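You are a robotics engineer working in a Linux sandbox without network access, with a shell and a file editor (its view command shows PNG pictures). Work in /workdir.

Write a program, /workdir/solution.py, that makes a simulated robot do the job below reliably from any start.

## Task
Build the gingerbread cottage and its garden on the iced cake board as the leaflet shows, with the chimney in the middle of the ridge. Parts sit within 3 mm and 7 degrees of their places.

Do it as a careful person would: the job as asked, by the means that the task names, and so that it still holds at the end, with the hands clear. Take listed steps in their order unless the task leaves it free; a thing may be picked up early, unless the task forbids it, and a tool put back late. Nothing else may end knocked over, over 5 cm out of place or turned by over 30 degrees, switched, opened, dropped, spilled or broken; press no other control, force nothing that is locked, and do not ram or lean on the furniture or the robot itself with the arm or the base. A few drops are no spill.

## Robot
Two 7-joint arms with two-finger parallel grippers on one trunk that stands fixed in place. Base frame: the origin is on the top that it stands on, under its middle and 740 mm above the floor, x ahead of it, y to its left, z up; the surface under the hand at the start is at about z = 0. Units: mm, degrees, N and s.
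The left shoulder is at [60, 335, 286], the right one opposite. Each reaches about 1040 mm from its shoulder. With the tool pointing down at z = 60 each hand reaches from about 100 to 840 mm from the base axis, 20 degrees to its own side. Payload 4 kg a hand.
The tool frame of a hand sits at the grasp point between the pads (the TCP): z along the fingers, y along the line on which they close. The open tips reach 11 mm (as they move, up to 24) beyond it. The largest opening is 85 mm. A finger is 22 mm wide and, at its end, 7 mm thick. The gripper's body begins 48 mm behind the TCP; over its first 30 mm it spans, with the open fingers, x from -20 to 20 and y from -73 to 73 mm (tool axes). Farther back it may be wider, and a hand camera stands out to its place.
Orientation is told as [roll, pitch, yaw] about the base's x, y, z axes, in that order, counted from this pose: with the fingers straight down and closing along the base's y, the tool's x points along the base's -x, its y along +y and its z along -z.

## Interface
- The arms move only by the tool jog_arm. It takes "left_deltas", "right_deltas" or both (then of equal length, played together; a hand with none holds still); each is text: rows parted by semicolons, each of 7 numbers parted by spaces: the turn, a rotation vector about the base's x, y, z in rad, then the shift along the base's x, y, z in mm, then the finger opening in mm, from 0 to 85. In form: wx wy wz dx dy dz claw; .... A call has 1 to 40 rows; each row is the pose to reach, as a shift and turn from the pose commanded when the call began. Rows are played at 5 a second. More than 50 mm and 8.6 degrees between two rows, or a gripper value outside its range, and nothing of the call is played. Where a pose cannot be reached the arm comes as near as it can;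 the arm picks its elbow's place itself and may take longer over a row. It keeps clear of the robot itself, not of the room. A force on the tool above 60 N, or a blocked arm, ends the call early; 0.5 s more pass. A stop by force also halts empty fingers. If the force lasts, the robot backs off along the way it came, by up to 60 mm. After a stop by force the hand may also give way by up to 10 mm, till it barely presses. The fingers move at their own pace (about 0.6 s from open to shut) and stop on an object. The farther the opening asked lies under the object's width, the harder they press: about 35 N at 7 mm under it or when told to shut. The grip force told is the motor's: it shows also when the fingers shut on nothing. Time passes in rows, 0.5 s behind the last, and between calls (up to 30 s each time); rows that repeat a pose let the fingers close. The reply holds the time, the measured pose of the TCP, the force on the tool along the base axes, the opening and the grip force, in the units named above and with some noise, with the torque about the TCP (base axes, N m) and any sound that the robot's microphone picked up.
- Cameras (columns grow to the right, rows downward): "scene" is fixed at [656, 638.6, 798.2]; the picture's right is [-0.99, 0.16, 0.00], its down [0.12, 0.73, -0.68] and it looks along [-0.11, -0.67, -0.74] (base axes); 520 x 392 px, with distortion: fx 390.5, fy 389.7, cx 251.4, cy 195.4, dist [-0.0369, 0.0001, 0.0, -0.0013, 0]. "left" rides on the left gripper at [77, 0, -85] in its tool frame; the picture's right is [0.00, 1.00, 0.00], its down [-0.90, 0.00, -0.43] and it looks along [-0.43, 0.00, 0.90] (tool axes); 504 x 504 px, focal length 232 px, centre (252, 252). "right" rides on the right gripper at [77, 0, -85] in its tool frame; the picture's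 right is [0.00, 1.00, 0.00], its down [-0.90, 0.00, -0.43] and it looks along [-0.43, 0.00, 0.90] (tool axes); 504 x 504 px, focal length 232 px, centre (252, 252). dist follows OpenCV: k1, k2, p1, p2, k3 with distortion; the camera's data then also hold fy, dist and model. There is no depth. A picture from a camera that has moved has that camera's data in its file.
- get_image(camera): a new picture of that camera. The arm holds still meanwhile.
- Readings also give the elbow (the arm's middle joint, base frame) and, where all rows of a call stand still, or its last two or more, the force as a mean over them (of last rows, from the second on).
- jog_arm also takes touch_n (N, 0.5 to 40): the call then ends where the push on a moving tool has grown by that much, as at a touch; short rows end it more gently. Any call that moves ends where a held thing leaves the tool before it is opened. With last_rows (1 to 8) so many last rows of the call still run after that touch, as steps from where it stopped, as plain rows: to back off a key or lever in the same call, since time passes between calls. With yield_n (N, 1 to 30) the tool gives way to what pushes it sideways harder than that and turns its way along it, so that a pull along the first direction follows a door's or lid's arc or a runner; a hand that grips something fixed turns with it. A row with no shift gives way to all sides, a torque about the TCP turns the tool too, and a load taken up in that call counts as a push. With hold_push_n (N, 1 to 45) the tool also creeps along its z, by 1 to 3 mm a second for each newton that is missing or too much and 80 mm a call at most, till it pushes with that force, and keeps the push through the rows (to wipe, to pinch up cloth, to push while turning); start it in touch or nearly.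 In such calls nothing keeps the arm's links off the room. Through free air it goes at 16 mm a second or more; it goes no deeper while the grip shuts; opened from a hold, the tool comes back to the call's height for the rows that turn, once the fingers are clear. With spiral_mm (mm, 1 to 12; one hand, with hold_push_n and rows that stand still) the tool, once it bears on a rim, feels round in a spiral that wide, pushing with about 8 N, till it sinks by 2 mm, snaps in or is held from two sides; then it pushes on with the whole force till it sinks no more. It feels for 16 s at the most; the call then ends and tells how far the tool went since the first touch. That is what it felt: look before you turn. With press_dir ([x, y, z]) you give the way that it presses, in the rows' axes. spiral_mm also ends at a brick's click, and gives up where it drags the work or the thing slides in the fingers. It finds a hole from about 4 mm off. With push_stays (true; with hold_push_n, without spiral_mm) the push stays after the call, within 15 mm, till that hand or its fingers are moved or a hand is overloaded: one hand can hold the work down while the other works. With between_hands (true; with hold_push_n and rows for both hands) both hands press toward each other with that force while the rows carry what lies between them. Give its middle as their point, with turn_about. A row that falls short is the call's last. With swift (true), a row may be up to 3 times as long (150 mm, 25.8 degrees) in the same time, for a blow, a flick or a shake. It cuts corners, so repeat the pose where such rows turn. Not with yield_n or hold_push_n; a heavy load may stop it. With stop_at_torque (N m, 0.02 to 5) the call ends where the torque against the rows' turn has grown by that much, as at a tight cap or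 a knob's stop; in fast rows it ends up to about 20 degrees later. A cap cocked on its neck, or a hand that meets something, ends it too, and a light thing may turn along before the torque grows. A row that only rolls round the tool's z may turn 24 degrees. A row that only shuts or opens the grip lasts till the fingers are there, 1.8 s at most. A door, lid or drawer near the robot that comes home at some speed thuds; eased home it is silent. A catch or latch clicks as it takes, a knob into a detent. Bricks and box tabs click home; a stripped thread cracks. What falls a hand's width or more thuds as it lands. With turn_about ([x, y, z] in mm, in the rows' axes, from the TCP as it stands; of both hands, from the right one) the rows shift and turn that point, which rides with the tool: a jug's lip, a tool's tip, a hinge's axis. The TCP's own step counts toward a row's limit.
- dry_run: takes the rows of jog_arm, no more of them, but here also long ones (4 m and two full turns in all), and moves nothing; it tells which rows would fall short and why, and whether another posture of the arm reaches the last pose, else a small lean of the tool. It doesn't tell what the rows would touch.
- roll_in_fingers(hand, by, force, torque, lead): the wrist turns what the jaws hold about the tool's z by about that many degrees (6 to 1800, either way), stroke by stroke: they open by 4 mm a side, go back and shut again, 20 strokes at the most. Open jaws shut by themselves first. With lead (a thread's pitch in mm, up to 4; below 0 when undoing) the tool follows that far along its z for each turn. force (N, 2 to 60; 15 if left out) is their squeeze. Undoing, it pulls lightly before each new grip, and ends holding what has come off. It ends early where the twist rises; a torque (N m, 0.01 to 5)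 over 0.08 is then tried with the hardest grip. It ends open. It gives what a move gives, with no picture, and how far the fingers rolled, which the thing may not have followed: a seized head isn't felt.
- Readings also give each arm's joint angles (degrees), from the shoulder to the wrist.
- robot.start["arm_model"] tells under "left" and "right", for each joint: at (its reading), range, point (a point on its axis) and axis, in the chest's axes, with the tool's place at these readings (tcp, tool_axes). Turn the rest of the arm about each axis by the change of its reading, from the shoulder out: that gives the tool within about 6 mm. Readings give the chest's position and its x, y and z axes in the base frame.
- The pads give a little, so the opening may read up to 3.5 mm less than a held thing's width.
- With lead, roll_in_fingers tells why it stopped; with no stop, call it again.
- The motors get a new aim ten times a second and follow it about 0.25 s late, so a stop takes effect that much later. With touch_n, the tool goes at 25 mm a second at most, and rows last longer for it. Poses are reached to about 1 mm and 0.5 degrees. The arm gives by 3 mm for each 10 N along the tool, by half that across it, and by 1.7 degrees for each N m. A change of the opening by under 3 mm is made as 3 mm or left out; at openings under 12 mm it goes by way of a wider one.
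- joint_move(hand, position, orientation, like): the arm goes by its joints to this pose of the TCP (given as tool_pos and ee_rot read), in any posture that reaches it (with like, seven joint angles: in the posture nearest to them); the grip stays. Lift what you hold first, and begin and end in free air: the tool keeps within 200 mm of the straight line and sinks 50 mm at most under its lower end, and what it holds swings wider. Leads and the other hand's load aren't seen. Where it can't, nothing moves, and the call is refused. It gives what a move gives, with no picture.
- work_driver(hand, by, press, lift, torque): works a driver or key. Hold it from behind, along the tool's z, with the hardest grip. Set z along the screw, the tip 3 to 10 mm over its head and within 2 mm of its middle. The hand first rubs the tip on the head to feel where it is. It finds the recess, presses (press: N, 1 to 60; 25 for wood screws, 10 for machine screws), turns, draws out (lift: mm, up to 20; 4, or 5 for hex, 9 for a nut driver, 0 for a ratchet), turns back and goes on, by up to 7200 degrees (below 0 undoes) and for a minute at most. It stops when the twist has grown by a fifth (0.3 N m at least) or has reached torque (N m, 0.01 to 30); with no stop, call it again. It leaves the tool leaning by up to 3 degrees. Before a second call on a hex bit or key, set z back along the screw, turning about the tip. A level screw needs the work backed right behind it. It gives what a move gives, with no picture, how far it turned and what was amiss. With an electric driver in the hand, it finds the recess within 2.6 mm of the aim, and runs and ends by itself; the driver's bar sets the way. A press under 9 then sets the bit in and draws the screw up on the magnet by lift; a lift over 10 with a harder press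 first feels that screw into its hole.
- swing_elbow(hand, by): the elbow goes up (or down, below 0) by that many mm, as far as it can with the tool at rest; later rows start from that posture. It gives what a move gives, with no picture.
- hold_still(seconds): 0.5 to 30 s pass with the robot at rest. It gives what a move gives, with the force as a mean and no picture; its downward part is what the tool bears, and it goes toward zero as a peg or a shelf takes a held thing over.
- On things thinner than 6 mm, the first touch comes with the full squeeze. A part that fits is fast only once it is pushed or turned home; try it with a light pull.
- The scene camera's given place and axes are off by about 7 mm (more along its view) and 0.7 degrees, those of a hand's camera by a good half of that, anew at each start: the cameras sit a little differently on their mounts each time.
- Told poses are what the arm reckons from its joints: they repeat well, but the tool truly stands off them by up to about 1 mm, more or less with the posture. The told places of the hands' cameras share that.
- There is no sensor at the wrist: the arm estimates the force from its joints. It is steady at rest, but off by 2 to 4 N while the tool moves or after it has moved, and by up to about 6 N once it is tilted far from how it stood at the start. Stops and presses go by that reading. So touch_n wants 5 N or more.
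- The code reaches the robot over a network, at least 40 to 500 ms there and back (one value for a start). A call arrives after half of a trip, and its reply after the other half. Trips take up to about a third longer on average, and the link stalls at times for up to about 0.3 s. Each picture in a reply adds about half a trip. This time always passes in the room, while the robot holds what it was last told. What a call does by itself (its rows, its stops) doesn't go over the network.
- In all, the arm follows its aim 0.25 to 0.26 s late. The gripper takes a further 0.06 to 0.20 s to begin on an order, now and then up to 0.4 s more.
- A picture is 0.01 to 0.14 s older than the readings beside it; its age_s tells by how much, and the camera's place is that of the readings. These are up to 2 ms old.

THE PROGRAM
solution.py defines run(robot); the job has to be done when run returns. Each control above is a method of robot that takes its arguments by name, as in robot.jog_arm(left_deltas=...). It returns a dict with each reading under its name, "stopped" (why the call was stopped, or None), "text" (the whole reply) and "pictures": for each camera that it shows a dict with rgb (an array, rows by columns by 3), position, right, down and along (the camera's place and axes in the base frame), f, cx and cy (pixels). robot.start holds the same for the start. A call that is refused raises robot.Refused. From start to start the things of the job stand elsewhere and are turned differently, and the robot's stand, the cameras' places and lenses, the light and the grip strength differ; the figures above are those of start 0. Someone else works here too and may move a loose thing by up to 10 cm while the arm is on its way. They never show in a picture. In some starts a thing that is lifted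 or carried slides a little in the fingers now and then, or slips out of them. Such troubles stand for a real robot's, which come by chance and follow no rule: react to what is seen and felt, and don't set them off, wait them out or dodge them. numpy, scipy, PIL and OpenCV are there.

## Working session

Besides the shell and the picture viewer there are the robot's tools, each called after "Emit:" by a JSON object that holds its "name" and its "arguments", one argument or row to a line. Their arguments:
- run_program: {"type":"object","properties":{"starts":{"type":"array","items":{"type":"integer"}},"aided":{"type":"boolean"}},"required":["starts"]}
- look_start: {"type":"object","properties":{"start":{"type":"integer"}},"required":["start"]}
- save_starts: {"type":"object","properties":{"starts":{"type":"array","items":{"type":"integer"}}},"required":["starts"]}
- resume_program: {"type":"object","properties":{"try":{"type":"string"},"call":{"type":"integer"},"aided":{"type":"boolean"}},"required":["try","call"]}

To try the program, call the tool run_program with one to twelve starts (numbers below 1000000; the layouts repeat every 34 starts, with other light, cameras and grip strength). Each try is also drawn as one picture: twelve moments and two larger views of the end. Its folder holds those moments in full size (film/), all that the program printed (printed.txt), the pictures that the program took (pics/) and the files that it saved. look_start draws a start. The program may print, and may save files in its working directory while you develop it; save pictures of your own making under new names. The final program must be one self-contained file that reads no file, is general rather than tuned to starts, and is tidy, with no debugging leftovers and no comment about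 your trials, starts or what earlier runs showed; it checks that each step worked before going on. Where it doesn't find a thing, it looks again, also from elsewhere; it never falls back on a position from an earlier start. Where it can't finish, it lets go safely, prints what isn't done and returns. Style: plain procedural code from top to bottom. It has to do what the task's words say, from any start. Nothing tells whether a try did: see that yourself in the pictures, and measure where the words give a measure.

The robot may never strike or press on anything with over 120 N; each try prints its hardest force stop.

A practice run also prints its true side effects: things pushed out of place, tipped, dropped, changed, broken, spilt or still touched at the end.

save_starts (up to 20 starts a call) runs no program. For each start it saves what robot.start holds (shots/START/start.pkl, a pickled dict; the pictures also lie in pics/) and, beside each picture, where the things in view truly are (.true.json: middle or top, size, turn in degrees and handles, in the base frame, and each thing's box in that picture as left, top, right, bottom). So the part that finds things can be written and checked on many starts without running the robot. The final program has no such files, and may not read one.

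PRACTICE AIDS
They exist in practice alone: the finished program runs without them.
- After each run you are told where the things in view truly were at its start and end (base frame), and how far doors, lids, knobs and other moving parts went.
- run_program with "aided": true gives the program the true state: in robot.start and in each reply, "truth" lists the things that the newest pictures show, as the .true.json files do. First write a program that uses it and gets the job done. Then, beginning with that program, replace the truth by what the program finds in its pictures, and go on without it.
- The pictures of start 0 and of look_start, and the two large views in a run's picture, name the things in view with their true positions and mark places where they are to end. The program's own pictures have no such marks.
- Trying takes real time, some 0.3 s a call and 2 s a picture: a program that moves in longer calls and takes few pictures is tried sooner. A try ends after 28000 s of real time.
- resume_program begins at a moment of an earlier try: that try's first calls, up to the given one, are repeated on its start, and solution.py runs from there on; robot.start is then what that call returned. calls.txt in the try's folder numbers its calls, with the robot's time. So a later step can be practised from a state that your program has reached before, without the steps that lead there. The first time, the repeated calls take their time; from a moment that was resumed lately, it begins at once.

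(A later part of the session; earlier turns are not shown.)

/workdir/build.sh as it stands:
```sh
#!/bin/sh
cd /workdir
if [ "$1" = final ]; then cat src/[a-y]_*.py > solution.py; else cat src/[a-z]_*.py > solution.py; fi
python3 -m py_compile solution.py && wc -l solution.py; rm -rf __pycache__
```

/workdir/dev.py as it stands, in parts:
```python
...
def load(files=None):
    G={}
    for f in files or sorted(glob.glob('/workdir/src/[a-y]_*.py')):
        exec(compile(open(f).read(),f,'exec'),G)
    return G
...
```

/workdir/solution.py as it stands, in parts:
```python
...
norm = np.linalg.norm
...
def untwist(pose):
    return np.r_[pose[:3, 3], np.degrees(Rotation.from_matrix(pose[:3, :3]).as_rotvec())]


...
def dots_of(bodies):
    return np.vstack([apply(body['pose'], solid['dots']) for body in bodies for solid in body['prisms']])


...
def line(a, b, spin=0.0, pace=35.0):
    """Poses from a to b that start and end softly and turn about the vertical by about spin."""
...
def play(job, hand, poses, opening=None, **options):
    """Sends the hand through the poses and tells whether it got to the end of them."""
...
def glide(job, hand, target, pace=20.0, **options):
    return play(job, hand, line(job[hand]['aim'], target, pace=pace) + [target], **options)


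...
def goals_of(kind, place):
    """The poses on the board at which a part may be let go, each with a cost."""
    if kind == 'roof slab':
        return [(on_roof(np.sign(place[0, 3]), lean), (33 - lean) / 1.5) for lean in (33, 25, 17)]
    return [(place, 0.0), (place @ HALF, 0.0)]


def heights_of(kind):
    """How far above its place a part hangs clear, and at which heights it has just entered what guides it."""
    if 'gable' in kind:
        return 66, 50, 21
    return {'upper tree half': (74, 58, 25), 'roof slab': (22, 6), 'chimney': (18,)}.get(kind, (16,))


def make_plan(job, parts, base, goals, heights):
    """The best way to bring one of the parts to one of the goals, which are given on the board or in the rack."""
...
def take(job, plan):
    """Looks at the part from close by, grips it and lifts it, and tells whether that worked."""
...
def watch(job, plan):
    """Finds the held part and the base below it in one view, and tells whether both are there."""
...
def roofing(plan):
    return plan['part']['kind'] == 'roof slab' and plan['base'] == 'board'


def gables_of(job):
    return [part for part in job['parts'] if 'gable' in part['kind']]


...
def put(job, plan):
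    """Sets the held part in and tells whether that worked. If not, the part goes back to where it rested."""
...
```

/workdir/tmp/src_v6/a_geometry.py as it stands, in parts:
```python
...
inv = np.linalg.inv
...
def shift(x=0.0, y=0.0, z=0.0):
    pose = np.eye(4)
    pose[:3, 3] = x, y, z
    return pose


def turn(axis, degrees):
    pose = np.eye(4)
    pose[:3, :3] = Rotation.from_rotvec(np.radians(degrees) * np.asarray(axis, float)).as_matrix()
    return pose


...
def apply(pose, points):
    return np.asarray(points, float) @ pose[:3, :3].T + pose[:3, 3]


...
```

View /workdir/tmp/a.png

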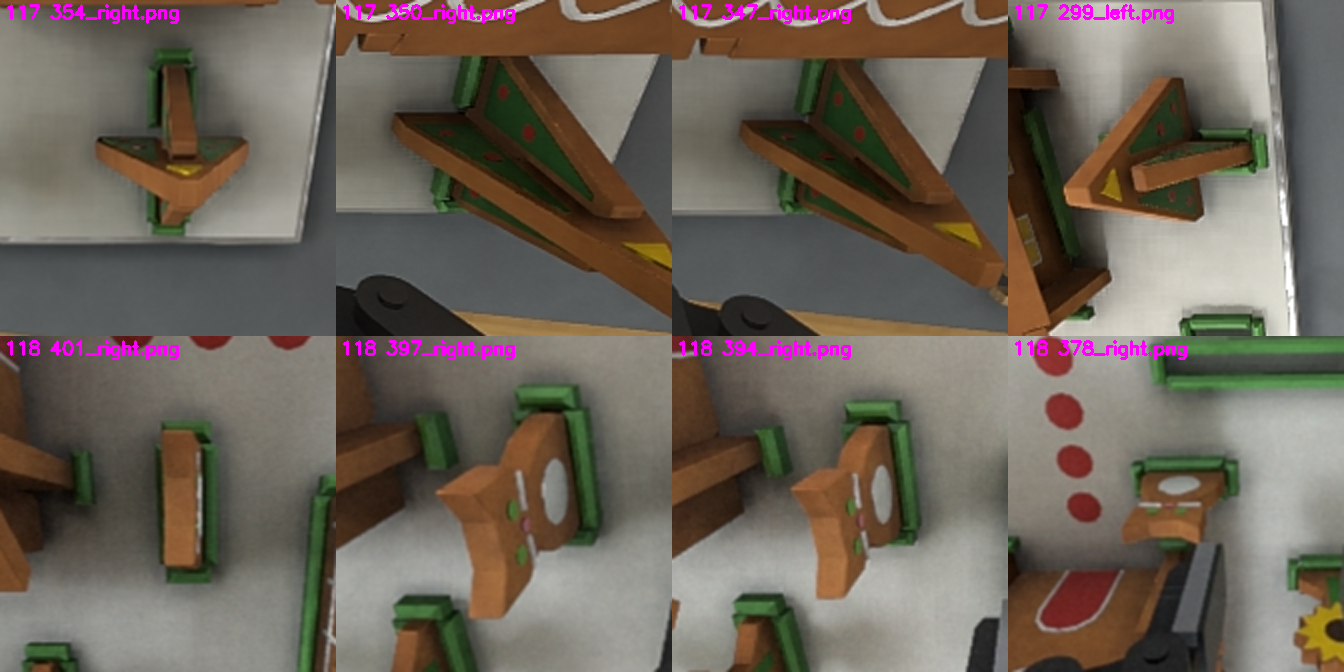

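```bash
cd /workdir && cat > tmp/t_retries.py <<'E'
"""sequence of hand pictures of an unaided try: which place the tool was at, from the pictures' camera data"""
import glob,json,sys,numpy as np
sys.path.insert(0,'/workdir')
from dev import load
G=load();shift,turn,apply,inv=(G[k] for k in('shift','turn','apply','inv'))
for run,(bx,by,byaw) in eval(sys.argv[1]).items():
    B=shift(bx,by,23)@turn([0,0,1],byaw);out=[]
    for f in sorted(glob.glob(f'runs/{run}/pics/*.json')):
        if 'scene' in f or '000_' in f: continue
        j=json.load(open(f));r,d,a=(np.array(j[k]) for k in('right','down','along'))
        x=-0.9*d-0.43*a;z=-0.43*d+0.9*a;tip=np.array(j['position'])-77*x+85*z
        q=apply(inv(B),tip);out.append(('B' if abs(q[0])<160 and abs(q[1])<130 else 'r',f.split('/')[-1][:3]))
    s='';last=None
    for w,n in out[8:]:
        if w!=last: s+=' '+(n+':' if w=='r' else '')
        s+=w;last=w
    print(run,s.count(':'),s)
E
python3 tmp/t_retries.py "{'022_start102':(546,35,-93),'022_start105':(454,-34,89),'022_start108':(505,47,89),'022_start110':(456,21,44),'022_start113':(518,-2,89),'022_start115':(455,-8,92),'022_start117':(548,124,-171),'022_start118':(508,-24,10),'022_start122':(500,45,90),'022_start124':(526,-16,-165),'022_start131':(495,-16,-49),'022_start132':(493,-57,90)}"
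```

```text
022_start102 16  042:rrr BBB 072:rr BBB 094:rr BBBBB 119:rr BBBBB 145:rr BBBB 170:rr BBBB 192:rrrr BBB 229:rr BBB 257:rr BBBB 276:rrr BBB 303:rr BBB 325:rr BBB 342:rr BBB 365:rr BB 386:rrr BB 405:r
022_start105 16  042:rrr BBB 070:rr BBB 092:rr BBBBB 123:rr BBBBB 152:rr BBBB 177:rr BBBB 201:rrrr BBB 227:rr BB 247:rrr BBBB 268:rrr BB 292:rrr BBB 312:rr BBB 333:rr BBB 354:rr BBB 377:rr BB 395:r
022_start108 20  042:rrr BBB 070:rr BBB 091:rr BBBBB 117:rr BBBBB 140:rr BB 154:rrrr BB 177:rrrr BB 199:rrrr BB 221:rrrr BBBB 252:rr BBBB 275:rrrr BBB 305:rr BB 324:rrr BBBB 345:rrr BBB 366:rr BBB 383:rr BBB 406:rr BBB 429:rr BB 448:rrr BB 467:r
022_start110 22  043:rrr BBB 068:rr BBB 087:rr BBBBB 110:rr BBBBB 132:rr BBB 150:rrrrr BB 174:rrrr BB 196:rrrrr BB 220:rrrrr BB 244:rrrrr BB 268:rrrrr BBBB 298:rr BBBB 320:rrrrrrrr BBB 372:rr BB 387:rrr BBBB 408:rrr BB 427:rrr BBB 456:rr BBB 478:rr BBB 498:rr BBB 523:rr BB 538:r
022_start113 16  043:rrr BBB 072:rr BBB 096:rr BBBBB 121:rr BBBBB 144:rr BBBB 172:rr BBBB 199:rrrr BBB 225:rr BB 245:rrr BBBBB 269:rrr BB 288:rrr BBBB 316:r BBB 329:rr BBB 350:rr BBB 373:rr BB 387:r
022_start115 16  042:rrr BBB 072:rr BBB 097:rr BBBBB 125:rr BBBBB 150:rr BBBB 174:rr BBBB 199:rrrrrrrr BBB 245:rr BB 260:rrr BBBB 284:rrr BBB 306:rr BBB 323:rr BBB 339:rr BBB 360:rr BB 379:rrr BB 398:r
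022_start117 17  038:rrr BBB 066:rr BBB 088:rr BBBBB 114:rr BBBBB 137:rr BBBB 159:rr BB 179:rrrr BBBB 213:rrrrrrrr BBB 263:rr BB 278:rrr BBBB 299:rrr BB 318:rrr BBB 340:rr BBB 357:rrrrrr BBB 403:rr BB 424:rrr BB 449:r
022_start118 16  042:rrr BBB 072:rr BBB 093:rr BBBBB 119:rr BBBBBB 147:rr BBBB 172:rr BBBBB 199:rrrrrrrr BBB 251:rr BB 269:rrr BBBBB 298:rr BB 313:rrr BBB 336:rr BBBB 355:rr BBB 380:rr BBB 406:rr BBB 422:r
022_start122 16  043:rrr BBB 072:rr BBB 091:rr BBBBB 117:rr BBBBB 140:rr BBBB 165:rr BBBB 189:rrrrrrrr BBB 240:rr BBB 258:rr BBBB 277:rrr BBB 299:rr BBBB 324:r BBB 339:rr BBB 360:rr BBB 383:rr BB 397:r
022_start124 16  042:rrr BBB 070:rr BBB 094:rr BBBBB 120:rr BBBBB 146:rr BBBB 171:rr BBBB 196:rrrr BBB 224:rr BB 244:rrr BBBB 266:rrr BBB 287:rrr BBB 307:rr BBB 328:rr BBB 349:rr BB 368:rrr BB 389:r
022_start131 16  043:rrr BBB 069:rr BBB 089:rr BBBBB 112:rr BBBBB 137:rr BBBB 164:rr BBBB 186:rrrr BBB 219:rr BB 241:rrr BBBBB 267:rr BBB 284:rr BBB 301:rr BBB 318:rr BBB 344:rr BBB 369:rr BB 383:r
022_start132 17  042:rrr BBB 070:rr BBB 092:rr BBBBB 117:rr BBBBB 147:rr BBBB 172:rr BB 190:rrrrr BBBB 226:rrrrrrrr BBB 276:rr BB 291:rrr BBBB 315:rrr BBB 336:rr BBB 357:rr BBB 378:rr BBB 399:rr BB 418:rrr BB 441:r
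```

```bash
cd /workdir && ./build.sh && cat >> solution.py <<'E'

# ---- sway experiment
SWAY = dict(h=9, amp=0, off=0)
def seat_of(job, plan):
    seat = job[plan['base']]['pose'] @ plan['goal']
    if not roofing(plan):
        return seat
    pegs = [min(apply(inv(seat) @ gable['pose'], [(-61, 0, 58), (61, 0, 58)]), key=norm) for gable in gables_of(job)]
    SWAY['pegs'] = [round(p[0], 1) for p in pegs]
    return seat @ shift(np.mean(pegs, axis=0)[0] + SWAY['off'])
plain_lower = lower
def lower(job, plan):
    if not roofing(plan):
        return plain_lower(job, plan)
    hand, part, base = plan['hand'], plan['part'], job[plan['base']]
    foot = [(x, 0, 0) for x in dots_of([dict(part, pose=np.eye(4))])[:, 0].max() * np.array([-0.8, 0.8])]
    seat = seat_of(job, plan); pegs = SWAY['pegs']
    stages = [shift(z=height) @ inv(base['pose']) @ seat for height in plan['heights']]
    stages.append(shift(z=0.6) @ plan['goal'])
    tools = [base['pose'] @ stage @ inv(part['held']) for stage in stages]
    glide(job, hand, tools[0])
    free = job['reply'][hand + '_force'][2]
    if SWAY['amp']:
        sway = [shift(z=SWAY['h']) @ seat @ shift(SWAY['amp'] * x) @ inv(part['held']) for x in (0, 0, 0.5, 1, 1, 0.5, 0, -0.5, -1, -1, -0.5, 0)]
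        play(job, hand, line(job[hand]['aim'], sway[0], pace=5) + sway, touch_n=9)
    ok, info = True, []
    for stage, tool in zip(stages[1:], tools[1:]):
        before = part['held']
        glide(job, hand, tool, pace=5, touch_n=9)
        watch(job, plan)
        pushed = norm(apply(part['held'], foot) - apply(before, foot), axis=1).max()
        off = norm(apply(part['pose'], foot) - apply(base['pose'] @ stage, foot), axis=1).max()
        borne = job['reply'][hand + '_force'][2] - free
        info.append('pushed %.1f off %.1f borne %.1f rock %s slid %s' % (pushed, off, borne, [t['tilt'] for t in DEV['truth'] if 'gable' in t['name']], untwist(inv(plan['taken']) @ part['held']).round(1)))
        if off > 3.2 or (borne > 3.2 or pushed > 1.8 and tool is tools[1]):
            ok = False
            break
    say('EXP h', SWAY['h'], 'amp', SWAY['amp'], 'off', SWAY['off'], ok, 'pegs', pegs, *info)
    glide(job, hand, shift(z=tools[0][2, 3] + 5 - job[hand]['aim'][2, 3]) @ job[hand]['aim'], pace=8)
    return False
plain_build = build
def build(job, kind, place):
    if kind != 'roof slab':
        return plain_build(job, kind, place)
    parts = [part for part in job['parts'] if part['kind'] == kind]
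    trials = [(9, 0, 0), (9, 3, 0), (9, 3, 1.8), (9, 3, -1.8), (9, 2, 1.8), (9, 2, -1.8), (9, 2, 0), (10, 3, 1.8), (10, 3, -1.8), (8, 3, 1.8), (8, 3, -1.8), (9, 0, 1.8), (9, 0, -1.8), (9, 3, 0)]
    for h, amp, off in trials:
        SWAY.update(h=h, amp=amp, off=off)
        plan = make_plan(job, parts, 'board', goals_of(kind, place), heights_of(kind))
        parts = [plan['part']]
        take(job, plan) and put(job, plan)
    raise RuntimeError('rehearsal ends')
E
python3 -m py_compile solution.py; rm -rf __pycache__
```

```text
1328 solution.py
```

Emit:
{"name": "run_program", "arguments": {
  "starts": [108,110,81,84],
  "aided": true
}}

```text
start 108: the program ran to its end; ended at 836 s after 433 calls; force stops 0; side effects: none; picture: runs/023_start108/film.png
truly, at the start (base frame, mm): iced cake board middle [505.0, 47.0, 20.0], turned 89.0 degrees; gingerbread side wall middle [505.0, -198.0, 38.0], turned 89.0 degrees; gingerbread side wall middle [515.0, 292.0, 38.0], turned 89.0 degrees; gingerbread door gable middle [375.0, -196.0, 66.0], turned 89.0 degrees; gingerbread window gable middle [385.0, 294.0, 66.0], turned 89.0 degrees; gingerbread roof slab middle [440.0, -197.0, 53.0], turned 89.0 degrees; gingerbread roof slab middle [450.0, 293.0, 53.0], turned 89.0 degrees; gingerbread lower tree half middle [580.0, 260.0, 42.0], turned 89.0 degrees; gingerbread upper tree half middle [582.0, 355.0, 52.0], turned 89.0 degrees; gingerbread tall sunflower middle [568.0, -299.0, 56.0], turned 89.0 degrees; gingerbread short sunflower middle [570.0, -230.0, 41.0], turned 89.0 degrees; gingerbread short sunflower middle [571.0, -160.0, 41.0], turned 89.0 degrees; gingerbread cat middle [634.0, -276.0, 36.0], turned 89.0 degrees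; gingerbread fence middle [636.0, -181.0, 25.0], turned 89.0 degrees; gingerbread fence middle [645.0, 269.0, 25.0], turned 89.0 degrees; gingerbread chimney middle [666.0, 367.0, 29.0], turned 113.0 degrees
truly, at the end (base frame, mm): iced cake board middle [505.0, 47.0, 20.0], turned 89.0 degrees; gingerbread side wall middle [461.0, 87.0, 52.0], turned -1.0 degrees; gingerbread side wall middle [459.0, 7.0, 52.0], turned 179.0 degrees; gingerbread door gable middle [505.0, 45.0, 80.0], turned 89.0 degrees; gingerbread window gable middle [417.0, 47.0, 80.0], turned 89.0 degrees; gingerbread roof slab middle [440.0, -197.0, 53.0], turned 89.0 degrees; gingerbread roof slab middle [451.0, 286.0, 53.0], turned 89.0 degrees; gingerbread lower tree half middle [580.0, 260.0, 42.0], turned 89.0 degrees; gingerbread upper tree half middle [582.0, 355.0, 52.0], turned 89.0 degrees; gingerbread tall sunflower middle [568.0, -300.0, 56.0], turned 89.0 degrees; gingerbread short sunflower middle [570.0, -230.0, 41.0], turned 89.0 degrees; gingerbread short sunflower middle [571.0, -160.0, 41.0], turned 89.0 degrees; gingerbread cat middle [634.0, -276.0, 36.0], turned 89.0 degrees; gingerbread fence middle [636.0, -181.0, 25.0], turned 89.0 degrees; gingerbread fence middle [645.0, 269.0, 25.0], turned 89.0 degrees; gingerbread chimney middle [666.0, 367.0, 29.0], turned 113.0 degrees
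Stopped: rehearsal ends. Not in place: roof slab, roof slab, chimney, lower tree half, upper tree half, tall sunflower, short sunflower, short sunflower, cat, fence, fence.

start 110: the program ran to its end; ended at 864 s after 433 calls; force stops 0; side effects: none; picture: runs/023_start110/film.png
truly, at the start (base frame, mm): iced cake board middle [456.0, 21.0, 20.0], turned 44.0 degrees; gingerbread side wall middle [282.0, -151.0, 38.0], turned 44.0 degrees; gingerbread side wall middle [637.0, 186.0, 38.0], turned 44.0 degrees; gingerbread door gable middle [192.0, -57.0, 66.0], turned 44.0 degrees; gingerbread window gable middle [548.0, 281.0, 66.0], turned 44.0 degrees; gingerbread roof slab middle [237.0, -104.0, 53.0], turned 44.0 degrees; gingerbread roof slab middle [592.0, 233.0, 53.0], turned 44.0 degrees; gingerbread lower tree half middle [660.0, 118.0, 42.0], turned 44.0 degrees; gingerbread upper tree half middle [729.0, 184.0, 52.0], turned 44.0 degrees; gingerbread tall sunflower middle [254.0, -267.0, 56.0], turned 44.0 degrees; gingerbread short sunflower middle [305.0, -219.0, 41.0], turned 44.0 degrees; gingerbread short sunflower middle [356.0, -171.0, 41.0], turned 44.0 degrees; gingerbread cat middle [317.0, -297.0, 36.0], turned 44.0 degrees; gingerbread fence middle [386.0, -232.0, 25.0], turned 44.0 degrees; gingerbread fence middle [712.0, 78.0, 25.0], turned 44.0 degrees; gingerbread chimney middle [498.0, 338.0, 16.0], turned 139.0 degrees
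truly, at the end (base frame, mm): iced cake board middle [456.0, 21.0, 20.0], turned 44.0 degrees; gingerbread side wall middle [454.0, 80.0, 52.0], turned 134.0 degrees; gingerbread side wall middle [395.0, 26.0, 52.0], turned -46.0 degrees; gingerbread door gable middle [455.0, 21.0, 80.0], turned 42.0 degrees; gingerbread window gable middle [394.0, 85.0, 80.0], turned 43.0 degrees; gingerbread roof slab middle [237.0, -104.0, 53.0], turned 44.0 degrees; gingerbread roof slab middle [591.0, 233.0, 53.0], turned 44.0 degrees; gingerbread lower tree half middle [660.0, 118.0, 42.0], turned 44.0 degrees; gingerbread upper tree half middle [729.0, 184.0, 52.0], turned 44.0 degrees; gingerbread tall sunflower middle [254.0, -267.0, 56.0], turned 44.0 degrees; gingerbread short sunflower middle [305.0, -219.0, 41.0], turned 44.0 degrees; gingerbread short sunflower middle [356.0, -171.0, 41.0], turned 44.0 degrees; gingerbread cat middle [317.0, -297.0, 36.0], turned 44.0 degrees; gingerbread fence middle [386.0, -232.0, 25.0], turned 44.0 degrees; gingerbread fence middle [712.0, 78.0, 25.0], turned 44.0 degrees; gingerbread chimney middle [498.0, 338.0, 16.0], turned 139.0 degrees
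Stopped: rehearsal ends. Not in place: roof slab, roof slab, chimney, lower tree half, upper tree half, tall sunflower, short sunflower, short sunflower, cat, fence, fence.

start 81: the program ran to its end; ended at 1173 s after 504 calls; force stops 0; side effects: none; picture: runs/023_start81/film.png
truly, at the start (base frame, mm): iced cake board middle [455.0, -8.0, 20.0], turned 92.0 degrees; gingerbread side wall middle [467.0, -252.0, 38.0], turned 92.0 degrees; gingerbread side wall middle [452.0, 237.0, 38.0], turned 92.0 degrees; gingerbread door gable middle [337.0, -256.0, 66.0], turned 92.0 degrees; gingerbread window gable middle [322.0, 234.0, 66.0], turned 92.0 degrees; gingerbread roof slab middle [402.0, -254.0, 53.0], turned 92.0 degrees; gingerbread roof slab middle [387.0, 235.0, 53.0], turned 92.0 degrees; gingerbread lower tree half middle [518.0, 209.0, 42.0], turned 92.0 degrees; gingerbread upper tree half middle [515.0, 304.0, 52.0], turned 92.0 degrees; gingerbread tall sunflower middle [535.0, -350.0, 56.0], turned 92.0 degrees; gingerbread short sunflower middle [533.0, -280.0, 41.0], turned 92.0 degrees; gingerbread short sunflower middle [531.0, -211.0, 41.0], turned 92.0 degrees; gingerbread cat middle [599.0, -324.0, 36.0], turned 92.0 degrees; gingerbread fence middle [596.0, -229.0, 25.0], turned 92.0 degrees; gingerbread fence middle [583.0, 221.0, 25.0], turned 92.0 degrees; gingerbread chimney middle [653.0, 322.0, 16.0], turned 139.0 degrees
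truly, at the end (base frame, mm): iced cake board middle [455.0, -8.0, 20.0], turned 92.0 degrees; gingerbread side wall middle [409.0, 30.0, 52.0], turned -178.0 degrees; gingerbread side wall middle [410.0, -50.0, 52.0], turned -178.0 degrees; gingerbread door gable middle [453.0, -9.0, 80.0], turned 91.0 degrees; gingerbread window gable middle [366.0, -12.0, 80.0], turned 91.0 degrees; gingerbread roof slab middle [402.0, -254.0, 53.0], turned 92.0 degrees; gingerbread roof slab middle [388.0, 229.0, 53.0], turned 91.0 degrees; gingerbread lower tree half middle [518.0, 209.0, 42.0], turned 92.0 degrees; gingerbread upper tree half middle [516.0, 304.0, 52.0], turned 92.0 degrees; gingerbread tall sunflower middle [535.0, -350.0, 56.0], turned 92.0 degrees; gingerbread short sunflower middle [533.0, -281.0, 41.0], turned 92.0 degrees; gingerbread short sunflower middle [531.0, -211.0, 41.0], turned 92.0 degrees; gingerbread cat middle [599.0, -324.0, 36.0], turned 92.0 degrees; gingerbread fence middle [596.0, -229.0, 25.0], turned 92.0 degrees; gingerbread fence middle [583.0, 221.0, 25.0], turned 92.0 degrees; gingerbread chimney middle [653.0, 322.0, 16.0], turned 139.0 degrees
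Stopped: rehearsal ends. Not in place: roof slab, roof slab, chimney, lower tree half, upper tree half, tall sunflower, short sunflower, short sunflower, cat, fence, fence.

start 84: the program ran to its end; ended at 970 s after 469 calls; force stops 0; side effects: none; picture: runs/023_start84/film.png
truly, at the start (base frame, mm): iced cake board middle [508.0, -24.0, 20.0], turned 10.0 degrees; gingerbread side wall middle [511.0, -259.0, 38.0], turned 90.0 degrees; gingerbread side wall middle [511.0, 231.0, 38.0], turned 90.0 degrees; gingerbread door gable middle [381.0, -259.0, 66.0], turned 90.0 degrees; gingerbread window gable middle [381.0, 231.0, 66.0], turned 90.0 degrees; gingerbread roof slab middle [446.0, -259.0, 53.0], turned 90.0 degrees; gingerbread roof slab middle [446.0, 231.0, 53.0], turned 90.0 degrees; gingerbread lower tree half middle [576.0, 201.0, 42.0], turned 90.0 degrees; gingerbread upper tree half middle [576.0, 296.0, 52.0], turned 90.0 degrees; gingerbread tall sunflower middle [576.0, -359.0, 56.0], turned 90.0 degrees; gingerbread short sunflower middle [576.0, -289.0, 41.0], turned 90.0 degrees; gingerbread short sunflower middle [576.0, -219.0, 41.0], turned 90.0 degrees; gingerbread cat middle [641.0, -334.0, 36.0], turned 90.0 degrees; gingerbread fence middle [641.0, -239.0, 25.0], turned 90.0 degrees; gingerbread fence middle [641.0, 211.0, 25.0], turned 90.0 degrees; gingerbread chimney middle [686.0, 454.0, 16.0], turned -98.0 degrees
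truly, at the end (base frame, mm): iced cake board middle [508.0, -24.0, 20.0], turned 10.0 degrees; gingerbread side wall middle [539.0, 28.0, 52.0], turned 100.0 degrees; gingerbread side wall middle [460.0, 14.0, 52.0], turned 100.0 degrees; gingerbread door gable middle [507.0, -23.0, 80.0], turned 10.0 degrees; gingerbread window gable middle [491.0, 64.0, 80.0], turned 10.0 degrees; gingerbread roof slab middle [446.0, -259.0, 53.0], turned 90.0 degrees; gingerbread roof slab middle [447.0, 230.0, 53.0], turned 90.0 degrees; gingerbread lower tree half middle [576.0, 201.0, 42.0], turned 90.0 degrees; gingerbread upper tree half middle [576.0, 296.0, 52.0], turned 90.0 degrees; gingerbread tall sunflower middle [576.0, -359.0, 56.0], turned 90.0 degrees; gingerbread short sunflower middle [576.0, -289.0, 41.0], turned 90.0 degrees; gingerbread short sunflower middle [576.0, -219.0, 41.0], turned 90.0 degrees; gingerbread cat middle [641.0, -334.0, 36.0], turned 90.0 degrees; gingerbread fence middle [641.0, -239.0, 25.0], turned 90.0 degrees; gingerbread fence middle [641.0, 211.0, 25.0], turned 90.0 degrees; gingerbread chimney middle [686.0, 454.0, 16.0], turned -98.0 degrees
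Stopped: rehearsal ends. Not in place: roof slab, roof slab, chimney, lower tree half, upper tree half, tall sunflower, short sunflower, short sunflower, cat, fence, fence.
```

```bash
cd /workdir && ls runs | tail -20 && grep EXP runs/023_start*/log.txt | cut -c1-260
```

```text
020_start83
020_start84
020_start93
021_start83
022_start102
022_start105
022_start108
022_start110
022_start113
022_start115
022_start117
022_start118
022_start122
022_start124
022_start131
022_start132
023_start108
023_start110
023_start81
023_start84
runs/023_start108/log.txt:125 EXP h 9 amp 0 off 0 True pegs [np.float64(45.0), np.float64(-43.9)] pushed 0.2 off 1.0 borne 0.0 rock [0, 0] slid [ 0.4  0.  -0.1 -0.1 -0.1 -0. ] pushed 0.8 off 1.3 borne 0.1 rock [0, 0] slid [ 0.8 -0.3 -0.6 -0.3 -0.2 -0. ]
runs/023_start108/log.txt:148 EXP h 9 amp 3 off 0 True pegs [np.float64(44.9), np.float64(-43.9)] pushed 0.9 off 0.9 borne 1.4 rock [0, 0] slid [ 0.   0.3 -1.2  0.2 -0.1  0.1] pushed 0.6 off 1.8 borne 1.7 rock [0, 0] slid [-0.1  0.4 -1.7  0.2 -0.1  0. ]
runs/023_start108/log.txt:169 EXP h 9 amp 3 off 1.8 False pegs [np.float64(44.0), np.float64(-43.9)] pushed 4.2 off 4.4 borne 4.7 rock [3, 3] slid [ 0.4 -3.5 -0.9 -2.6 -0.1 -0. ]
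runs/023_start108/log.txt:194 EXP h 9 amp 3 off -1.8 True pegs [np.float64(44.3), np.float64(-44.1)] pushed 0.9 off 1.6 borne 1.3 rock [0, 0] slid [ 0.7 -0.2 -0.1 -0.3 -0.1 -0.1] pushed 0.6 off 1.9 borne 0.7 rock [1, 1] slid [ 1.  -0.1 -0.6 -0.2 -0.2 -0. ]
runs/023_start108/log.txt:215 EXP h 9 amp 2 off 1.8 False pegs [np.float64(43.9), np.float64(-44.7)] pushed 3.0 off 3.8 borne 4.9 rock [2, 1] slid [ 0.3 -2.3 -0.6 -1.8 -0.1 -0.1]
runs/023_start108/log.txt:242 EXP h 9 amp 2 off -1.8 True pegs [np.float64(43.9), np.float64(-44.9)] pushed 1.6 off 2.7 borne -0.2 rock [0, 0] slid [ 1.9  0.  -1.8 -0.1 -0.6 -0. ] pushed 0.5 off 1.8 borne 1.1 rock [1, 0] slid [ 1.8 -0.2 -2.2 -0.2 -0.6 -0. ]
runs/023_start108/log.txt:265 EXP h 9 amp 2 off 0 True pegs [np.float64(44.2), np.float64(-44.6)] pushed 1.2 off 1.6 borne 1.3 rock [0, 0] slid [ 1.7 -0.2 -1.6 -0.2 -0.6 -0. ] pushed 0.6 off 1.8 borne 0.8 rock [0, 0] slid [ 1.3 -0.2 -1.9 -0.3 -0.5 -0. ]
runs/023_start108/log.txt:288 EXP h 10 amp 3 off 1.8 True pegs [np.float64(44.1), np.float64(-44.5)] pushed 0.2 off 0.9 borne 1.1 rock [1, 0] slid [ 0.3  0.4 -0.   0.2 -0.1  0.1] pushed 0.5 off 1.1 borne 1.3 rock [0, 0] slid [ 0.2  0.  -0.1 -0.2 -0.   0.1]
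runs/023_start108/log.txt:309 EXP h 10 amp 3 off -1.8 False pegs [np.float64(44.1), np.float64(-44.4)] pushed 2.6 off 5.1 borne 6.9 rock [1, 1] slid [ 0.8 -2.  -0.8 -1.5 -0.3  0. ]
runs/023_start108/log.txt:334 EXP h 8 amp 3 off 1.8 True pegs [np.float64(44.2), np.float64(-44.2)] pushed 1.0 off 1.2 borne 0.6 rock [0, 0] slid [ 0.1 -0.2 -1.  -0.2  0.   0. ] pushed 0.6 off 1.2 borne 1.4 rock [0, 0] slid [-0.3 -0.2 -1.4 -0.3  0.1 -0. ]
runs/023_start108/log.txt:357 EXP h 8 amp 3 off -1.8 True pegs [np.float64(44.2), np.float64(-44.3)] pushed 0.7 off 0.9 borne -0.5 rock [0, 0] slid [ 0.5 -0.1 -0.  -0.2 -0.1  0. ] pushed 0.5 off 1.3 borne 0.0 rock [1, 0] slid [ 0.8  0.2 -0.1 -0.  -0.2  0. ]
runs/023_start108/log.txt:377 EXP h 9 amp 0 off 1.8 False pegs [np.float64(44.1), np.float64(-44.6)] pushed 1.5 off 2.8 borne 5.7 rock [1, 1] slid [ 0.3 -0.7 -1.3 -0.6 -0.1 -0. ]
runs/023_start108/log.txt:397 EXP h 9 amp 0 off -1.8 False pegs [np.float64(44.3), np.float64(-44.3)] pushed 1.7 off 2.6 borne 5.6 rock [1, 1] slid [ 0.8 -1.2 -1.4 -0.9 -0.3  0.1]
runs/023_start108/log.txt:420 EXP h 9 amp 3 off 0 True pegs [np.float64(44.5), np.float64(-44.3)] pushed 0.4 off 0.5 borne 0.2 rock [0, 0] slid [ 0.2  0.4 -0.4  0.2 -0.   0.1] pushed 1.1 off 1.8 borne -0.2 rock [0, 0] slid [ 0.5 -0.2 -1.3 -0.2 -0.1 -0. ]
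runs/023_start110/log.txt:119 EXP h 9 amp 0 off 0 True pegs [np.float64(43.8), np.float64(-44.5)] pushed 0.8 off 0.3 borne -0.6 rock [0, 0] slid [-0.1  0.2 -1.5  0.4  0.   0.1] pushed 0.5 off 2.3 borne -0.7 rock [0, 0] slid [-0.3 -0.3 -1.7  0.1  0.   0.1]
runs/023_start110/log.txt:142 EXP h 9 amp 3 off 0 True pegs [np.float64(43.5), np.float64(-44.8)] pushed 0.6 off 1.0 borne 1.9 rock [0, 0] slid [ 0.7  0.1 -1.5  0.3 -0.2  0. ] pushed 0.3 off 2.0 borne -0.2 rock [0, 0] slid [ 0.6 -0.1 -1.6  0.2 -0.1  0.1]
runs/023_start110/log.txt:165 EXP h 9 amp 3 off 1.8 True pegs [np.float64(43.2), np.float64(-45.3)] pushed 0.6 off 0.9 borne -0.1 rock [0, 0] slid [ 0.5 -0.9 -1.3 -0.4 -0.2  0.1] pushed 0.3 off 1.0 borne 1.3 rock [0, 0] slid [ 0.5 -1.2 -1.4 -0.6 -0.2  0.1]
runs/023_start110/log.txt:186 EXP h 9 amp 3 off -1.8 False pegs [np.float64(43.4), np.float64(-45.3)] pushed 2.4 off 3.4 borne 3.8 rock [1, 1] slid [ 0.7 -2.  -1.2 -1.2 -0.2  0.1]
runs/023_start110/log.txt:213 EXP h 9 amp 2 off 1.8 False pegs [np.float64(43.4), np.float64(-45.3)] pushed 2.1 off 3.0 borne 4.5 rock [0, 0] slid [ 0.8 -1.7 -1.5 -1.  -0.   0.1]
runs/023_start110/log.txt:236 EXP h 9 amp 2 off -1.8 False pegs [np.float64(43.4), np.float64(-45.4)] pushed 2.4 off 2.4 borne 5.0 rock [1, 1] slid [ 0.4 -1.9 -1.3 -1.2  0.   0.2]
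runs/023_start110/log.txt:261 EXP h 9 amp 2 off 0 False pegs [np.float64(43.6), np.float64(-45.4)] pushed 1.5 off 2.2 borne 2.4 rock [1, 1] slid [ 0.  -1.7 -0.5 -1.  -0.   0.2] pushed 3.7 off 7.4 borne 6.1 rock [1, 3] slid [-1.2 -4.9  0.6 -3.2  0.3  0.2]
runs/023_start110/log.txt:286 EXP h 10 amp 3 off 1.8 True pegs [np.float64(42.0), np.float64(-46.0)] pushed 0.7 off 1.2 borne 1.0 rock [0, 0] slid [ 0.3  0.1 -1.1  0.4 -0.1  0.1] pushed 0.4 off 1.4 borne 0.9 rock [0, 0] slid [-0.   0.2 -1.4  0.4 -0.1  0.1]
runs/023_start110/log.txt:307 EXP h 10 amp 3 off -1.8 False pegs [np.float64(42.8), np.float64(-45.8)] pushed 2.6 off 4.1 borne 3.2 rock [1, 1] slid [ 0.4 -2.1 -1.3 -1.3 -0.2  0.1]
runs/023_start110/log.txt:332 EXP h 8 amp 3 off 1.8 True pegs [np.float64(42.9), np.float64(-45.8)] pushed 1.4 off 1.4 borne 0.5 rock [1, 1] slid [ 0.8 -0.9 -1.3 -0.4 -0.3  0.1] pushed 0.2 off 2.0 borne -0.2 rock [0, 0] slid [ 0.7 -1.  -1.4 -0.5 -0.3  0.1]
runs/023_start110/log.txt:355 EXP h 8 amp 3 off -1.8 True pegs [np.float64(43.5), np.float64(-45.5)] pushed 1.4 off 1.8 borne 0.1 rock [0, 1] slid [ 1.2 -0.2 -1.6  0.1 -0.3  0.1] pushed 0.5 off 2.2 borne -0.6 rock [0, 0] slid [ 1.2 -0.6 -1.7 -0.2 -0.3  0.1]
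runs/023_start110/log.txt:377 EXP h 9 amp 0 off 1.8 True pegs [np.float64(43.8), np.float64(-45.6)] pushed 0.5 off 1.0 borne 0.0 rock [0, 0] slid [-0.   0.2 -1.2  0.4 -0.   0.1] pushed 0.7 off 0.9 borne 0.4 rock [0, 0] slid [-0.1 -0.5 -1.3 -0.1  0.   0. ]
runs/023_start110/log.txt:397 EXP h 9 amp 0 off -1.8 False pegs [np.float64(43.8), np.float64(-45.1)] pushed 1.6 off 2.4 borne 3.6 rock [0, 0] slid [ 0.3 -1.2 -1.1 -0.6 -0.1  0.2]
runs/023_start110/log.txt:420 EXP h 9 amp 3 off 0 True pegs [np.float64(43.6), np.float64(-45.2)] pushed 0.4 off 0.5 borne 1.0 rock [1, 0] slid [ 0.7  0.2 -0.9  0.4 -0.3  0.1] pushed 0.8 off 1.2 borne 1.9 rock [0, 0] slid [ 0.1 -0.2 -1.2  0.1 -0.1  0. ]
runs/023_start81/log.txt:126 EXP h 9 amp 0 off 0 False pegs [np.float64(43.9), np.float64(-43.7)] pushed 2.1 off 2.4 borne 3.2 rock [0, 3] slid [ 0.8 -1.9 -1.  -1.2 -0.2 -0.1]
runs/023_start81/log.txt:159 EXP h 9 amp 3 off 0 True pegs [np.float64(42.8), np.float64(-43.8)] pushed 0.3 off 0.9 borne 0.4 rock [0, 0] slid [ 0.2  0.1 -0.2  0.3 -0.1 -0.1] pushed 0.8 off 0.7 borne 0.7 rock [1, 0] slid [ 0.4 -0.6 -0.6 -0.3 -0.1 -0.1]
runs/023_start81/log.txt:190 EXP h 9 amp 3 off 1.8 False pegs [np.float64(43.7), np.float64(-44.4)] pushed 3.2 off 4.7 borne 4.3 rock [3, 2] slid [-0.2 -2.7 -0.8 -1.9  0.1 -0.3]
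runs/023_start81/log.txt:213 EXP h 9 amp 3 off -1.8 False pegs [np.float64(43.8), np.float64(-45.2)] pushed 3.6 off 5.0 borne 5.8 rock [3, 2] slid [ 1.4 -2.9 -0.9 -2.  -0.4 -0.2]
runs/023_start81/log.txt:240 EXP h 9 amp 2 off 1.8 True pegs [np.float64(43.8), np.float64(-45.5)] pushed 0.1 off 0.7 borne -0.4 rock [0, 0] slid [-0.3  0.  -0.1  0.2  0.1 -0.1] pushed 0.1 off 0.9 borne -0.9 rock [0, 0] slid [-0.3  0.1 -0.2  0.3  0.1 -0.1]
runs/023_start81/log.txt:265 EXP h 9 amp 2 off -1.8 False pegs [np.float64(43.7), np.float64(-45.5)] pushed 2.4 off 4.2 borne 4.3 rock [2, 1] slid [ 0.8 -1.8 -1.4 -1.2 -0.2 -0.2]
runs/023_start81/log.txt:298 EXP h 9 amp 2 off 0 True pegs [np.float64(42.2), np.float64(-46.4)] pushed 0.5 off 1.3 borne -0.3 rock [0, 0] slid [ 0.9  0.2 -1.7  0.4 -0.3 -0.1] pushed 1.2 off 0.7 borne 1.6 rock [1, 1] slid [ 0.3 -0.7 -2.  -0.3 -0.1 -0.1]
runs/023_start81/log.txt:327 EXP h 10 amp 3 off 1.8 True pegs [np.float64(42.8), np.float64(-46.5)] pushed 0.4 off 0.8 borne 1.5 rock [0, 0] slid [ 1.1 -0.  -1.3  0.2 -0.3 -0.1] pushed 0.9 off 1.3 borne 1.8 rock [0, 0] slid [ 0.4 -0.3 -1.7  0.  -0.1 -0.1]
runs/023_start81/log.txt:348 EXP h 10 amp 3 off -1.8 False pegs [np.float64(42.7), np.float64(-46.5)] pushed 2.5 off 3.7 borne 4.7 rock [1, 1] slid [ 1.1 -1.7 -1.3 -1.1 -0.3 -0.1]
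runs/023_start81/log.txt:377 EXP h 8 amp 3 off 1.8 True pegs [np.float64(43.0), np.float64(-46.4)] pushed 0.3 off 1.3 borne 1.0 rock [0, 0] slid [ 0.4  0.2 -0.4  0.4 -0.1 -0.1] pushed 1.3 off 1.2 borne 0.8 rock [0, 0] slid [ 0.5 -0.8 -1.2 -0.5 -0.1 -0.2]
runs/023_start81/log.txt:404 EXP h 8 amp 3 off -1.8 False pegs [np.float64(42.7), np.float64(-46.4)] pushed 2.4 off 3.1 borne 3.6 rock [1, 1] slid [ 1.4 -1.9 -1.7 -1.3 -0.4 -0.1]
runs/023_start81/log.txt:424 EXP h 9 amp 0 off 1.8 False pegs [np.float64(42.9), np.float64(-46.6)] pushed 1.9 off 2.5 borne 5.5 rock [1, 1] slid [ 0.3 -1.7 -1.5 -1.  -0.1 -0.1]
runs/023_start81/log.txt:456 EXP h 9 amp 0 off -1.8 False pegs [np.float64(42.9), np.float64(-46.6)] pushed 2.6 off 5.3 borne 5.3 rock [2, 2] slid [ 0.3 -2.2 -0.1 -1.4 -0.1 -0.2]
runs/023_start81/log.txt:491 EXP h 9 amp 3 off 0 True pegs [np.float64(42.9), np.float64(-46.4)] pushed 0.1 off 0.9 borne 1.1 rock [0, 0] slid [ 0.2  0.2 -0.1  0.5 -0.  -0.1] pushed 0.9 off 0.9 borne 1.2 rock [0, 0] slid [ 0.2 -0.6 -0.2 -0.3 -0.1 -0.2]
runs/023_start84/log.txt:124 EXP h 9 amp 0 off 0 True pegs [np.float64(44.4), np.float64(-43.9)] pushed 0.4 off 0.7 borne 1.1 rock [0, 0] slid [ 0.4  0.5 -0.9  0.2  0.   0.1] pushed 0.4 off 0.4 borne 2.7 rock [0, 0] slid [ 0.5  0.3 -1.2  0.   0.   0. ]
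runs/023_start84/log.txt:147 EXP h 9 amp 3 off 0 False pegs [np.float64(44.5), np.float64(-43.6)] pushed 1.8 off 4.1 borne 3.2 rock [1, 1] slid [ 0.2 -1.4 -0.4 -0.8  0.  -0.4]
runs/023_start84/log.txt:172 EXP h 9 amp 3 off 1.8 False pegs [np.float64(44.5), np.float64(-43.0)] pushed 2.0 off 2.2 borne -0.4 rock [1, 2] slid [-0.8 -0.8 -0.7 -0.7  0.3 -0.1]
runs/023_start84/log.txt:199 EXP h 9 amp 3 off -1.8 True pegs [np.float64(44.3), np.float64(-43.9)] pushed 0.7 off 1.3 borne 0.4 rock [0, 0] slid [ 0.7  0.  -0.8  0.  -0.1 -0.3] pushed 0.4 off 2.3 borne 1.9 rock [0, 0] slid [ 0.8 -0.1 -1.1 -0.1 -0.1 -0.3]
runs/023_start84/log.txt:224 EXP h 9 amp 2 off 1.8 True pegs [np.float64(44.1), np.float64(-43.8)] pushed 1.4 off 2.1 borne 1.7 rock [1, 0] slid [ 0.9 -0.5 -0.7 -0.4 -0.1 -0.2] pushed 0.9 off 2.8 borne -1.5 rock [0, 0] slid [ 0.3 -0.6 -1.2 -0.5  0.  -0.3]
runs/023_start84/log.txt:249 EXP h 9 amp 2 off -1.8 True pegs [np.float64(44.0), np.float64(-43.5)] pushed 1.2 off 1.5 borne 0.8 rock [0, 0] slid [ 0.6 -0.6 -0.7 -0.4 -0.1 -0.4] pushed 1.8 off 2.9 borne 0.4 rock [1, 1] slid [ 2.2 -1.1 -0.3 -0.7 -0.5 -0.4]
runs/023_start84/log.txt:274 EXP h 9 amp 2 off 0 True pegs [np.float64(44.1), np.float64(-41.5)] pushed 0.5 off 0.7 borne 0.8 rock [1, 0] slid [ 0.5 -0.4 -0.2 -0.3 -0.1 -0.4] pushed 0.9 off 1.6 borne 1.1 rock [0, 1] slid [ 0.6 -1.1 -0.6 -0.7 -0.1 -0.3]
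runs/023_start84/log.txt:299 EXP h 10 amp 3 off 1.8 False pegs [np.float64(44.0), np.float64(-42.9)] pushed 0.7 off 1.2 borne 1.0 rock [0, 0] slid [ 0.7 -0.2 -0.3 -0.1 -0.1 -0.3] pushed 3.3 off 6.1 borne 6.0 rock [5, 5] slid [ 0.7 -3.5 -0.2 -2.4 -0.1 -0.3]
runs/023_start84/log.txt:326 EXP h 10 amp 3 off -1.8 False pegs [np.float64(44.2), np.float64(-43.1)] pushed 0.7 off 1.3 borne 1.6 rock [0, 0] slid [ 0.5 -0.4 -0.2 -0.3 -0.1 -0.3] pushed 2.5 off 4.7 borne 3.2 rock [1, 3] slid [-0.7 -2.6 -0.7 -1.8  0.3 -0.2]
runs/023_start84/log.txt:353 EXP h 8 amp 3 off 1.8 False pegs [np.float64(44.3), np.float64(-43.5)] pushed 1.0 off 0.9 borne 1.4 rock [0, 0] slid [ 0.5 -0.2 -0.3 -0.1 -0.  -0.3] pushed 3.5 off 7.0 borne 3.3 rock [6, 6] slid [ 0.6 -3.8 -0.2 -2.7 -0.1 -0.3]
runs/023_start84/log.txt:380 EXP h 8 amp 3 off -1.8 True pegs [np.float64(44.2), np.float64(-43.7)] pushed 1.4 off 1.7 borne -2.0 rock [0, 0] slid [ 1.2 -0.1  0.2 -0.  -0.3 -0.4] pushed 0.3 off 1.6 borne -0.9 rock [1, 0] slid [ 1.2 -0.2 -0.1 -0.1 -0.3 -0.4]
runs/023_start84/log.txt:404 EXP h 9 amp 0 off 1.8 False pegs [np.float64(44.0), np.float64(-43.6)] pushed 0.8 off 2.3 borne 2.4 rock [0, 0] slid [ 0.  -0.9  0.2 -0.5 -0.  -0.4] pushed 4.9 off 7.4 borne 5.4 rock [7, 7] slid [ 0.  -5.7  0.2 -3.9 -0.  -0.5]
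runs/023_start84/log.txt:430 EXP h 9 amp 0 off -1.8 False pegs [np.float64(43.2), np.float64(-43.7)] pushed 0.4 off 1.5 borne 4.1 rock [1, 1] slid [-0.2  0.  -0.5 -0.2 -0.1 -0.4]
runs/023_start84/log.txt:455 EXP h 9 amp 3 off 0 True pegs [np.float64(42.8), np.float64(-43.9)] pushed 0.6 off 1.1 borne -0.2 rock [0, 0] slid [ 0.   0.  -0.8 -0.  -0.2 -0.3] pushed 0.2 off 0.9 borne 1.8 rock [0, 0] slid [-0.   0.2 -0.9  0.  -0.2 -0.4]
```

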